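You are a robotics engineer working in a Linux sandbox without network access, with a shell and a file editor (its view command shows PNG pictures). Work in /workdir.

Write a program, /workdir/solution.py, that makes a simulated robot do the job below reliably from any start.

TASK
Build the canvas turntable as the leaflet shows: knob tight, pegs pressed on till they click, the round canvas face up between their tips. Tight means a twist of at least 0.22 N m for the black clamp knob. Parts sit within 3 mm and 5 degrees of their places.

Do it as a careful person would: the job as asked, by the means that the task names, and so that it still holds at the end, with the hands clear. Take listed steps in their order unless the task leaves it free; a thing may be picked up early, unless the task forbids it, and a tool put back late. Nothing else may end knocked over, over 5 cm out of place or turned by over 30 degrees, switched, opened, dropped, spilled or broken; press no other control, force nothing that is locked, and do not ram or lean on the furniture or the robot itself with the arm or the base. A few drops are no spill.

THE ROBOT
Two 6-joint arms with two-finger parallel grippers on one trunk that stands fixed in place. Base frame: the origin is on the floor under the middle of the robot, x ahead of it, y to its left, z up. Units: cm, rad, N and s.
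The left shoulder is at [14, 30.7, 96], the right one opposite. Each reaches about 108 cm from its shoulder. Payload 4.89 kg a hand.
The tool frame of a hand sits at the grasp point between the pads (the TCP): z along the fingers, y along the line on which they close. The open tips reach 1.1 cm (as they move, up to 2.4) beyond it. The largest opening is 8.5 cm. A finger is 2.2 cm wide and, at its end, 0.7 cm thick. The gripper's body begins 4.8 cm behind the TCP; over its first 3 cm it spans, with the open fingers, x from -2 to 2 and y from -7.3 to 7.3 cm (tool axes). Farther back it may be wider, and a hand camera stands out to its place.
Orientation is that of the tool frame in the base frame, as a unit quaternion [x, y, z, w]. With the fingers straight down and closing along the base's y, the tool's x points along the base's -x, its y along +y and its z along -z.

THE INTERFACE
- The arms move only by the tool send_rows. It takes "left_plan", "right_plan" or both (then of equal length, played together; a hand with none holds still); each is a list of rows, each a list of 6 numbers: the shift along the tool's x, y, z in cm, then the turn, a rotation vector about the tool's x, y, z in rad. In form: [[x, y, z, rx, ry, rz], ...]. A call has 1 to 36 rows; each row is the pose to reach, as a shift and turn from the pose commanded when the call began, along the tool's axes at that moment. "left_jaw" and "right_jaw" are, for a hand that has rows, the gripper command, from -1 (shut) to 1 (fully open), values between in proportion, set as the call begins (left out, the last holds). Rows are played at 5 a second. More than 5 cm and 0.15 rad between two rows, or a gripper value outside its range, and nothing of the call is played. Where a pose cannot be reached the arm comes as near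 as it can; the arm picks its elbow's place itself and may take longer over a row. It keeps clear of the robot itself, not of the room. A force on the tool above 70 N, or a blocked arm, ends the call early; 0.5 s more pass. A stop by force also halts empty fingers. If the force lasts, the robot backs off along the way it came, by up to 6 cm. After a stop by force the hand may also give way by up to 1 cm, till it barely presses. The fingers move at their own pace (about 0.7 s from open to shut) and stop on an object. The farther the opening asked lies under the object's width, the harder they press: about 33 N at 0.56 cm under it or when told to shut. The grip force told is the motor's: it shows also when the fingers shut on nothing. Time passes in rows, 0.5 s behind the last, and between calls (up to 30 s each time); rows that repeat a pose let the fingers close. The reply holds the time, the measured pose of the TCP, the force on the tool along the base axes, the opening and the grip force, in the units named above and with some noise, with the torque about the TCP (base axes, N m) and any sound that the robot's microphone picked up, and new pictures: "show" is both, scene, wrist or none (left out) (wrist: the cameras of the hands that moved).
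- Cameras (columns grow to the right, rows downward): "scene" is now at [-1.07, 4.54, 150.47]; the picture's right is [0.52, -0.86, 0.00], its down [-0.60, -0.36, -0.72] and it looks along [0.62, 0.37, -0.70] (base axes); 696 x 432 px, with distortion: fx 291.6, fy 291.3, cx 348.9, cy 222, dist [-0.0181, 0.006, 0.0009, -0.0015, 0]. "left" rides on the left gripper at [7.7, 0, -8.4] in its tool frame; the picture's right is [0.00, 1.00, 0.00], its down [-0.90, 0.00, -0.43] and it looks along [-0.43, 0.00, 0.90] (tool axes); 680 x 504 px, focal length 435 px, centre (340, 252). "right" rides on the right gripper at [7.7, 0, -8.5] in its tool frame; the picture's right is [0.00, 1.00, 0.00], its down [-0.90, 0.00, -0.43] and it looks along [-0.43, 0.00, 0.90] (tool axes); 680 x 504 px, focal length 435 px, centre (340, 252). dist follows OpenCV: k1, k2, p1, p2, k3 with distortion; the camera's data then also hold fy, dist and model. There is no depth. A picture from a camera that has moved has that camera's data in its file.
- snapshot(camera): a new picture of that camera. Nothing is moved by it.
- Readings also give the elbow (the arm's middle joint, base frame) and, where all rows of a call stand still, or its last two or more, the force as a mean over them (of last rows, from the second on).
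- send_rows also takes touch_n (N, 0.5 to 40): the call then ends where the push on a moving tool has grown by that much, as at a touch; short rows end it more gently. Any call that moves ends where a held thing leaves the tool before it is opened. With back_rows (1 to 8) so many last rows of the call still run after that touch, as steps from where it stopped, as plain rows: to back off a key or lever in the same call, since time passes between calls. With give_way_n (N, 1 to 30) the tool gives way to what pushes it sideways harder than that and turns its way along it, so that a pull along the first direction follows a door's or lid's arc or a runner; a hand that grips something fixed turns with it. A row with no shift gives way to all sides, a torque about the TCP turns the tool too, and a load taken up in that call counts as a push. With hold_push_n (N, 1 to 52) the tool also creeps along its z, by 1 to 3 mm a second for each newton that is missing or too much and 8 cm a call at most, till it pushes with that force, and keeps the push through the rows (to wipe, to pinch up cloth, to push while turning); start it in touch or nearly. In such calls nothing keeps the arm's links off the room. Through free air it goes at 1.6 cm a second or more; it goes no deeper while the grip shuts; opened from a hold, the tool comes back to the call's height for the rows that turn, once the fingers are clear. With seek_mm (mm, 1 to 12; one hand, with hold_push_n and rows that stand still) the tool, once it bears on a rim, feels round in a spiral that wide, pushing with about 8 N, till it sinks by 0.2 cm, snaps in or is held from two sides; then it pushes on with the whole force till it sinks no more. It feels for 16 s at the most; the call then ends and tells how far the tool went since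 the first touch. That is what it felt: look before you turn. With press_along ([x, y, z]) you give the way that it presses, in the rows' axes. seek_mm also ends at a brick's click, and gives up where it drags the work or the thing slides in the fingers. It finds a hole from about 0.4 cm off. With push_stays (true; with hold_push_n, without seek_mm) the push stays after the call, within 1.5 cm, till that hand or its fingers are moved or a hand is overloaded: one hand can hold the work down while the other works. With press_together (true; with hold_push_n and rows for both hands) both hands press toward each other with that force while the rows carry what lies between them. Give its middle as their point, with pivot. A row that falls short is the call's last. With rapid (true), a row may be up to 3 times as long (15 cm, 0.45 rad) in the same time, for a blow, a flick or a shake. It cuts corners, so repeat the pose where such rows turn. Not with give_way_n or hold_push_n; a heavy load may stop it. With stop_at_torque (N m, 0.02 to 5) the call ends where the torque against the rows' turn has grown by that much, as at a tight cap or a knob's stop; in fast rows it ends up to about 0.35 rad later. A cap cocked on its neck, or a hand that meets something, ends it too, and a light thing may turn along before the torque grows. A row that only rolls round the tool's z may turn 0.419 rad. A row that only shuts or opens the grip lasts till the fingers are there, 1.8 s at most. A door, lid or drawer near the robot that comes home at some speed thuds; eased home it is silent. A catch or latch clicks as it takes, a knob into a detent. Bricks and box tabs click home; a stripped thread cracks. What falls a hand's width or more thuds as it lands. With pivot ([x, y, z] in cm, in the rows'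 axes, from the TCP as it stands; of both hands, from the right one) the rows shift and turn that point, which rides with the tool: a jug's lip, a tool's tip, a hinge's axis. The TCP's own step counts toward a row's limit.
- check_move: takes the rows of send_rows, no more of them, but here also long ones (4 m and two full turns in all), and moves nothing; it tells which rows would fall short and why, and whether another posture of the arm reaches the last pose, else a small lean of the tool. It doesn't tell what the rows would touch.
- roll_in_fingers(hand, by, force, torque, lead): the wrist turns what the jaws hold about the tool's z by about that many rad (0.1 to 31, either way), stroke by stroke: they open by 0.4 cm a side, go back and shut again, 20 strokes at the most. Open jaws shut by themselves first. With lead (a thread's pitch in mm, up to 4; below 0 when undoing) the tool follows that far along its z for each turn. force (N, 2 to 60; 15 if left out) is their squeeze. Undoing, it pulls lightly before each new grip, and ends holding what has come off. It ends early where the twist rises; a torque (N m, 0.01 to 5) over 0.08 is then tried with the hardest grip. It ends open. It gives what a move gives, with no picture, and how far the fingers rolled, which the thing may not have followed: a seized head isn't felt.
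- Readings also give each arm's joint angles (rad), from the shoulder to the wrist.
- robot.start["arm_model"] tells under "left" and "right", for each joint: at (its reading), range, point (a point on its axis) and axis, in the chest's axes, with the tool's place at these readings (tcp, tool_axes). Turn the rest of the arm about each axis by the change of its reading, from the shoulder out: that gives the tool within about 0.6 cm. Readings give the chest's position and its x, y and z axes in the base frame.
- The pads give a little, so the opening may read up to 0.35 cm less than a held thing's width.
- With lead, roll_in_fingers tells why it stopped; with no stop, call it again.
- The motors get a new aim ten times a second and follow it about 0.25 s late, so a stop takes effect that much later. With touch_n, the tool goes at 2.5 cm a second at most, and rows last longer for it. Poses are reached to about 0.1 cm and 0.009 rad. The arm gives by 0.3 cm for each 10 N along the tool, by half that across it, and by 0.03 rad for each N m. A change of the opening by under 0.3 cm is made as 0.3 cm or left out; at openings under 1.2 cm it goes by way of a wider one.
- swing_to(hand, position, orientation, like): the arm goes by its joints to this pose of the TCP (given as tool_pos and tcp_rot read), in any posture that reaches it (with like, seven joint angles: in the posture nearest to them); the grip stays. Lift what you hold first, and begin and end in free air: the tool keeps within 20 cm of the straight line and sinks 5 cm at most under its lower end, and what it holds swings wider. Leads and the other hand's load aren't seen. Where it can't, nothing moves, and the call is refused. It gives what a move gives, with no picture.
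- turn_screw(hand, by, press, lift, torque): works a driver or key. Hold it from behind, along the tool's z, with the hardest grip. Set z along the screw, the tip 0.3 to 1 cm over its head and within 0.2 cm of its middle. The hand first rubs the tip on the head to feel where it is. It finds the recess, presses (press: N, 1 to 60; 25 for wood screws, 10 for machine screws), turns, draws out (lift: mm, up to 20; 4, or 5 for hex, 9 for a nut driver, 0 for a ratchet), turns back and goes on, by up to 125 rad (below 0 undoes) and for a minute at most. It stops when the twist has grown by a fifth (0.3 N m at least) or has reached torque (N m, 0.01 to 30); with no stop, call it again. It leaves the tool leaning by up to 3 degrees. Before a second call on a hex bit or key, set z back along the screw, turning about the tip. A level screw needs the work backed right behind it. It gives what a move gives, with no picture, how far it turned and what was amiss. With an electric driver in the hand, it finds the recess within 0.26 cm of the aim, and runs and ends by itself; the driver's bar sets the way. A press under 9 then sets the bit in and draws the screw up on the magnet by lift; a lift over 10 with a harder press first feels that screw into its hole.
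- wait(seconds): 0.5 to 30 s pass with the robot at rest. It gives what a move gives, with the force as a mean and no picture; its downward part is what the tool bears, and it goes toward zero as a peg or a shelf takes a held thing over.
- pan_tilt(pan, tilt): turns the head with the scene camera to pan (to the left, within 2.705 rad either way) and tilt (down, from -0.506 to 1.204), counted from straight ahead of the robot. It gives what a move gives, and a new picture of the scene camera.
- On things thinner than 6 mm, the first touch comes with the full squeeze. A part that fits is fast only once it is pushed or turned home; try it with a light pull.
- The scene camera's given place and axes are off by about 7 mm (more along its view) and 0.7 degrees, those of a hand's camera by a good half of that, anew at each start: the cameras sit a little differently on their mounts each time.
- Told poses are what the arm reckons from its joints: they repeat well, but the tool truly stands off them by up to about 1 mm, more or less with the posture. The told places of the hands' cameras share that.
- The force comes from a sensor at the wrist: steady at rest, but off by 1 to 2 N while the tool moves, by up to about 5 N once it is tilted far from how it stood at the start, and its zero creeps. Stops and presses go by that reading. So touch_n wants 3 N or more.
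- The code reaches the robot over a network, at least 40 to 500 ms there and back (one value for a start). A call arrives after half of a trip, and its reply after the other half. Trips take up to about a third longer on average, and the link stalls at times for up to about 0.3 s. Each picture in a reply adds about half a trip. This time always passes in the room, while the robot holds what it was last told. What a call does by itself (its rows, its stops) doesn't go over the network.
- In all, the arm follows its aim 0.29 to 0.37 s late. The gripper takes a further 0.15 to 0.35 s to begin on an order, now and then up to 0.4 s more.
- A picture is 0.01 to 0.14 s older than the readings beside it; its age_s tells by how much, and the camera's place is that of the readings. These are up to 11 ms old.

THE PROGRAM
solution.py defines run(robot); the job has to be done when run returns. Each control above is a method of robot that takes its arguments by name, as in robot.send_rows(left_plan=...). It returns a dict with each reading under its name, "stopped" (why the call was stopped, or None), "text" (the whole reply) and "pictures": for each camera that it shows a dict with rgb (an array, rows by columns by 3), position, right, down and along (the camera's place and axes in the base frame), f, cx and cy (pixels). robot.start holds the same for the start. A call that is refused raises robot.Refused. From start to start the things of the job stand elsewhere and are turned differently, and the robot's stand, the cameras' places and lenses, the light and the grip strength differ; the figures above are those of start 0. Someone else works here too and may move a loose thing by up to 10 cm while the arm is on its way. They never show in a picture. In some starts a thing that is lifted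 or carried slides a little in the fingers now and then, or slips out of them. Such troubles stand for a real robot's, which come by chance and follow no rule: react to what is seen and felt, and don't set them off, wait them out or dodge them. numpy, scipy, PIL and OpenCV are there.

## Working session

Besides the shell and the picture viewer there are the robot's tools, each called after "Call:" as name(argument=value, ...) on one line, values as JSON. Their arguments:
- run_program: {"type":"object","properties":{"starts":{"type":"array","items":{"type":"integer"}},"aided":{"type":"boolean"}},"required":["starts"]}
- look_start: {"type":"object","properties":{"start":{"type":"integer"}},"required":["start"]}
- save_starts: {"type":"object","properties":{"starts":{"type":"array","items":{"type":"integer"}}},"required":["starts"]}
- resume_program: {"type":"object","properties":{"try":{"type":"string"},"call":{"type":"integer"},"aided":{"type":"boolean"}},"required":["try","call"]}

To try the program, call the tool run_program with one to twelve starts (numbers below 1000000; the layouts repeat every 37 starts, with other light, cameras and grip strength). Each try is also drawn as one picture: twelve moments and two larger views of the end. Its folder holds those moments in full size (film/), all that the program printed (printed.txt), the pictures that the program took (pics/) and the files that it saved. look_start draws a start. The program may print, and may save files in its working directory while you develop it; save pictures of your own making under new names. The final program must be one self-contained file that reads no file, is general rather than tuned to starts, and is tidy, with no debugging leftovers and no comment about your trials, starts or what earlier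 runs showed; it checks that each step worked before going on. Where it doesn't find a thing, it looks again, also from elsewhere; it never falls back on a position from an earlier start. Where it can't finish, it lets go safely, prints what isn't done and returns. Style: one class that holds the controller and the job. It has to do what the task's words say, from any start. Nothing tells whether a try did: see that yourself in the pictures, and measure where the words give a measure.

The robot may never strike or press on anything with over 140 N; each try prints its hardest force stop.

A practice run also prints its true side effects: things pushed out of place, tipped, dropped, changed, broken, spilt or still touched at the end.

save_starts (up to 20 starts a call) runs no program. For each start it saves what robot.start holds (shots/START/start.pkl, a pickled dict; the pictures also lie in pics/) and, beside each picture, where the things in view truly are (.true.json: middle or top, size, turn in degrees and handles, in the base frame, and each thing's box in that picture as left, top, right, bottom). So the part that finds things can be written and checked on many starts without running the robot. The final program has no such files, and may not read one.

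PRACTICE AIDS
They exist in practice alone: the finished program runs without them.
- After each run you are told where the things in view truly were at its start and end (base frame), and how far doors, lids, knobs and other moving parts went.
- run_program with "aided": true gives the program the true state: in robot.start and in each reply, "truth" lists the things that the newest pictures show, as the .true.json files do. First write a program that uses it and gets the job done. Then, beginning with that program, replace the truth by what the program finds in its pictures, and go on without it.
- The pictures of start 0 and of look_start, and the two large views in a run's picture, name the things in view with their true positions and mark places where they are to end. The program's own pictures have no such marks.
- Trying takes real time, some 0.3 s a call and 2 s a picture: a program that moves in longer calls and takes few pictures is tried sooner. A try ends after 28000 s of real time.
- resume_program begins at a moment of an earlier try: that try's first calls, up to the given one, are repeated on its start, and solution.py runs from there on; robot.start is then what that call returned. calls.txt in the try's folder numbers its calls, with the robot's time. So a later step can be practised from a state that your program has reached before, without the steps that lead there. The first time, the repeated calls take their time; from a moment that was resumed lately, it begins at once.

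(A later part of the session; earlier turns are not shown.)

```bash
cd /workdir; cp bak/solution27.py solution.py; cat dev/t.sh; echo; sh dev/t.sh 029_start101 132 180 | cut -c1-260
```

```text
#!/bin/sh
# compact trace: t.sh RUN [from-pattern] [to-pattern]
awk -v a="${2:-.}" -v b="${3:-ZZZZ}" '$0~a{f=1} f{print} f&&$0~b{exit}' runs/$1/trace.txt | grep -v "LOOK\|follow\|target\|ease_off\|carried P" | sed 's/stopped in row [0-9]* (left hand)/STOP/; s/<add<attempt//; s/the force on the tool changed.*//; s/ j7 [-0-9.]*//; s/sup \[[^]]*\]//; s/left hand out of reach, approached as far as the arm can/OOR/; s/ t[0-9.]* / /' | cut -c1-170

    seated ((arm 7.20 4.80 2.36)) -> True  [([55.4, 53.7, 82.1], -178.0, 0), ([66.6, 65.9, 74.5], -53.0, 171)]
===== arm@132
#133 travel<overlook<find n10 {'left_jaw': 1.0} l[74.92, 36.25, 110.22] F[0.3, 0.2, 0.3] Mz0.03 w8.48
#135 travel<peer<find n13 {'left_jaw': -0.15} l[67.94, 68.03, 87.53] F[0.1, 0.8, 0.1] Mz0.03 w3.59
#137 travel<peer<settled n13  l[65.9, 66.93, 87.64] F[-0.4, 0.5, 0.4] Mz0.04 w3.59
    find (arm) -> P[66.09 66.72 75.27] yaw-53.1 tilt8.9  ([66.6, 65.9, 74.5], -53.0, 171)
#139 travel<grasp<add n33 {'left_jaw': -0.15} l[63.65, 70.04, 78.8] F[-1.6, 0.4, -2.3] Mz0.1 w3.59
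#141 move<grasp<add n9 {'touch_n': 5} l[65.2, 67.97, 76.55] F[-1.8, 0.0, -2.4] Mz0.13 w3.59
#142 set_opening<grasp<add n1 {'left_jaw': -1.0} l[65.2, 67.97, 76.55] F[-1.4, -0.1, -1.9] Mz0.1 w2.19
    grasp (arm) -> True  
#143 move n6  l[63.38, 70.38, 79.14] F[-1.3, -0.1, -3.2] Mz0.09 w2.19
    measure_grip (~) -> True  grip [ 0.04 -0.03  1.99] tilt [-37.1  -0.1] at [64.32 69.18 77.86] true ([64.8, 68.3, 77.1], -53.0, 171)
#145 travel<set_down<add n30  l[41.51, 69.37, 83.97] F[-1.9, 1.7, -0.5] Mz-0.28 w2.19
#146 move<set_down<add n14 {'touch_n': 4} l[41.55, 69.39, 81.93] F[-1.6, 1.8, -0.2] Mz-0.26 w2.19 OOR: row 9 (row 9: the arm would meet the robot's body; s
#147 set_opening<release<set_down n1 {'left_jaw': -0.15} l[41.54, 69.39, 81.92] F[-2.0, 2.3, 0.0] Mz-0.33 w3.59
#148 move<set_down<add n6  l[40.11, 66.86, 83.82] F[-1.0, 2.3, -0.5] Mz-0.23 w3.59 OOR: row 4 (row 4: the arm would meet the robot's body; s
    set_down () -> None  
#149 travel<look_at_turntable<attempt n19  l[40.11, 66.87, 83.82] F[-1.4, 2.1, -0.4] Mz-0.26 w3.59 OOR: row 1 (row 1: the arm would meet the robot's body; s
#150 travel<look_at_turntable<attempt n19  l[40.11, 66.86, 83.82] F[-1.5, 2.2, -0.5] Mz-0.28 w3.59 OOR: row 1 (row 1: the arm would meet the robot's body; s
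#151 travel<look_at_turntable<attempt n19  l[40.11, 66.86, 83.82] F[-1.5, 2.2, -0.5] Mz-0.27 w3.59 OOR: row 1 (row 1: the arm would meet the robot's body; s
#153 travel<look_at_turntable<attempt n19  l[40.11, 66.87, 83.82] F[-1.4, 2.0, -0.3] Mz-0.25 w3.59 OOR: row 1 (row 1: the arm would meet the robot's body; s
#154 travel<look_at_turntable<attempt n19  l[40.11, 66.86, 83.82] F[-1.5, 2.1, -0.3] Mz-0.28 w3.59 OOR: row 1 (row 1: the arm would meet the robot's body; s
#155 travel<look_at_turntable<attempt n19  l[40.11, 66.87, 83.82] F[-1.3, 2.3, -0.1] Mz-0.26 w3.59 OOR: row 1 (row 1: the arm would meet the robot's body; s
#157 travel<look_at_turntable<attempt n21  l[40.11, 66.86, 83.82] F[-1.2, 2.2, -0.4] Mz-0.25 w3.59 OOR: row 1 (row 1: the arm would meet the robot's body; s
#158 travel<look_at_turntable<attempt n21  l[40.11, 66.87, 83.82] F[-1.5, 2.2, -0.2] Mz-0.28 w3.59 OOR: row 1 (row 1: the arm would meet the robot's body; s
#159 travel<look_at_turntable<attempt n21  l[40.11, 66.87, 83.82] F[-1.5, 2.4, -0.4] Mz-0.29 w3.59 OOR: row 1 (row 1: the arm would meet the robot's body; s
#161 travel<look_at_turntable<attempt n19  l[40.11, 66.86, 83.82] F[-1.5, 2.1, -0.6] Mz-0.27 w3.59 OOR: row 1 (row 1: the arm would meet the robot's body; s
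#162 travel<look_at_turntable<attempt n19  l[40.11, 66.87, 83.82] F[-1.2, 2.2, -0.6] Mz-0.25 w3.59 OOR: row 1 (row 1: the arm would meet the robot's body; s
#163 travel<look_at_turntable<attempt n19  l[40.11, 66.87, 83.82] F[-1.4, 2.3, 0.0] Mz-0.26 w3.59 OOR: row 1 (row 1: the arm would meet the robot's body; s
#165 travel<look_at_turntable<attempt n21  l[40.11, 66.87, 83.82] F[-1.4, 2.1, -0.6] Mz-0.26 w3.59 OOR: row 1 (row 1: the arm would meet the robot's body; s
#166 travel<look_at_turntable<attempt n21  l[40.11, 66.87, 83.82] F[-1.4, 2.0, -0.3] Mz-0.25 w3.59 OOR: row 1 (row 1: the arm would meet the robot's body; s
#167 travel<look_at_turntable<attempt n21  l[40.11, 66.86, 83.82] F[-1.3, 2.0, -0.1] Mz-0.24 w3.59 OOR: row 1 (row 1: the arm would meet the robot's body; s
#169 travel<look_at_turntable<attempt n19  l[40.11, 66.87, 83.82] F[-1.5, 2.0, -0.1] Mz-0.26 w3.59 OOR: row 1 (row 1: the arm would meet the robot's body; s
#170 travel<look_at_turntable<attempt n19  l[40.11, 66.86, 83.82] F[-1.2, 2.3, -0.4] Mz-0.25 w3.59 OOR: row 1 (row 1: the arm would meet the robot's body; s
#171 travel<look_at_turntable<attempt n19  l[40.11, 66.87, 83.82] F[-1.4, 2.5, -0.7] Mz-0.28 w3.59 OOR: row 1 (row 1: the arm would meet the robot's body; s
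===== arm FAILED@172
#173 travel<peer<find n15 {'left_jaw': -0.15} l[40.11, 66.87, 83.82] F[-1.1, 2.0, -0.5] Mz-0.22 w3.59 OOR: row 1 (row 1: the arm would meet the robot's body; s
#174 travel<peer<find n15 {'left_jaw': -0.15} l[40.11, 66.86, 83.82] F[-1.4, 2.0, -0.3] Mz-0.24 w3.59 OOR: row 1 (row 1: the arm would meet the robot's body; s
#175 travel<peer<find n15 {'left_jaw': -0.15} l[40.11, 66.87, 83.82] F[-1.4, 2.3, -0.3] Mz-0.26 w3.59 OOR: row 1 (row 1: the arm would meet the robot's body; s
Traceback (most recent call last):
  File "solution.py", line 1864, in run
    try: _run(Proxy(robot))
         ~~~~^^^^^^^^^^^^^^
  File "solution.py", line 1780, in run
    builder.build()
    ~~~~~~~~~~~~~^^
  File "solution.py", line 1757, in build
    if not any(self.attempt(self.to_do[0]) for _ in range(12)):
           ~~~^^^^^^^^^^^^^^^^^^^^^^^^^^^^^^^^^^^^^^^^^^^^^^^^
  File "solution.py", line 1757, in <genexpr>
    if not any(self.attempt(self.to_do[0]) for _ in range(12)):
               ~~~~~~~~~~~~^^^^^^^^^^^^^^^
  File "solution.py", line 1853, in g
    r = f(self, *a); line = f"{a[0] if a else 'canvas'}{'' if r else ' FAILED'}@{self.robot.n}"; say('=====', line); print(line, end=' ')
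  File "solution.py", line 1740, in attempt
    if self.add_canvas() if name == "canvas" else self.add(name):
                                                  ~~~~~~~~^^^^^^
  File "solution.py", line 1495, in add
    if not self.grasp(name):
           ~~~~~~~~~~^^^^^^
  File "solution.py", line 1838, in g
    n = len(FITS); r = f(self, *a, **k)
                       ~^^^^^^^^^^^^^^^
  File "solution.py", line 1216, in grasp
    part, pose = PARTS[name], self.find(name)
                              ~~~~~~~~~^^^^^^
  File "solution.py", line 1838, in g
    n = len(FITS); r = f(self, *a, **k)
                       ~^^^^^^^^^^^^^^^
  File "solution.py", line 1123, in find
    self.record(view, name, [pose])
    ~~~~~~~~~~~^^^^^^^^^^^^^^^^^^^^
  File "solution.py", line 902, in record
    self.note(name, self.askew(view, name, hints)[:1])
                    ~~~~~~~~~~^^^^^^^^^^^^^^^^^^^
  File "solution.py", line 910, in askew
    return [pose for pose in detect_askew(view, name, known, list(hints)) if self.in_work_zone(pose)]
                             ~~~~~~~~~~~~^^^^^^^^^^^^^^^^^^^^^^^^^^^^^^^^
  File "solution.py", line 578, in detect_askew
    guesses = patch_guesses(view, name, base, known) if part.face[1] < 5 else []
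              ~~~~~~~~~~~~~^^^^^^^^^^^^^^^^^^^^^^^^^
  File "solution.py", line 533, in patch_guesses
    paint = cv2.remap(painted(view, part.colour).astype(np.uint8), pixels, None, cv2.INTER_NEAREST)
cv2.error: OpenCV(4.12.0) /io/opencv/modules/imgproc/src/imgwarp.cpp:1703: error: (-215:Assertion failed) !_map1.empty() in function 'remap'
```

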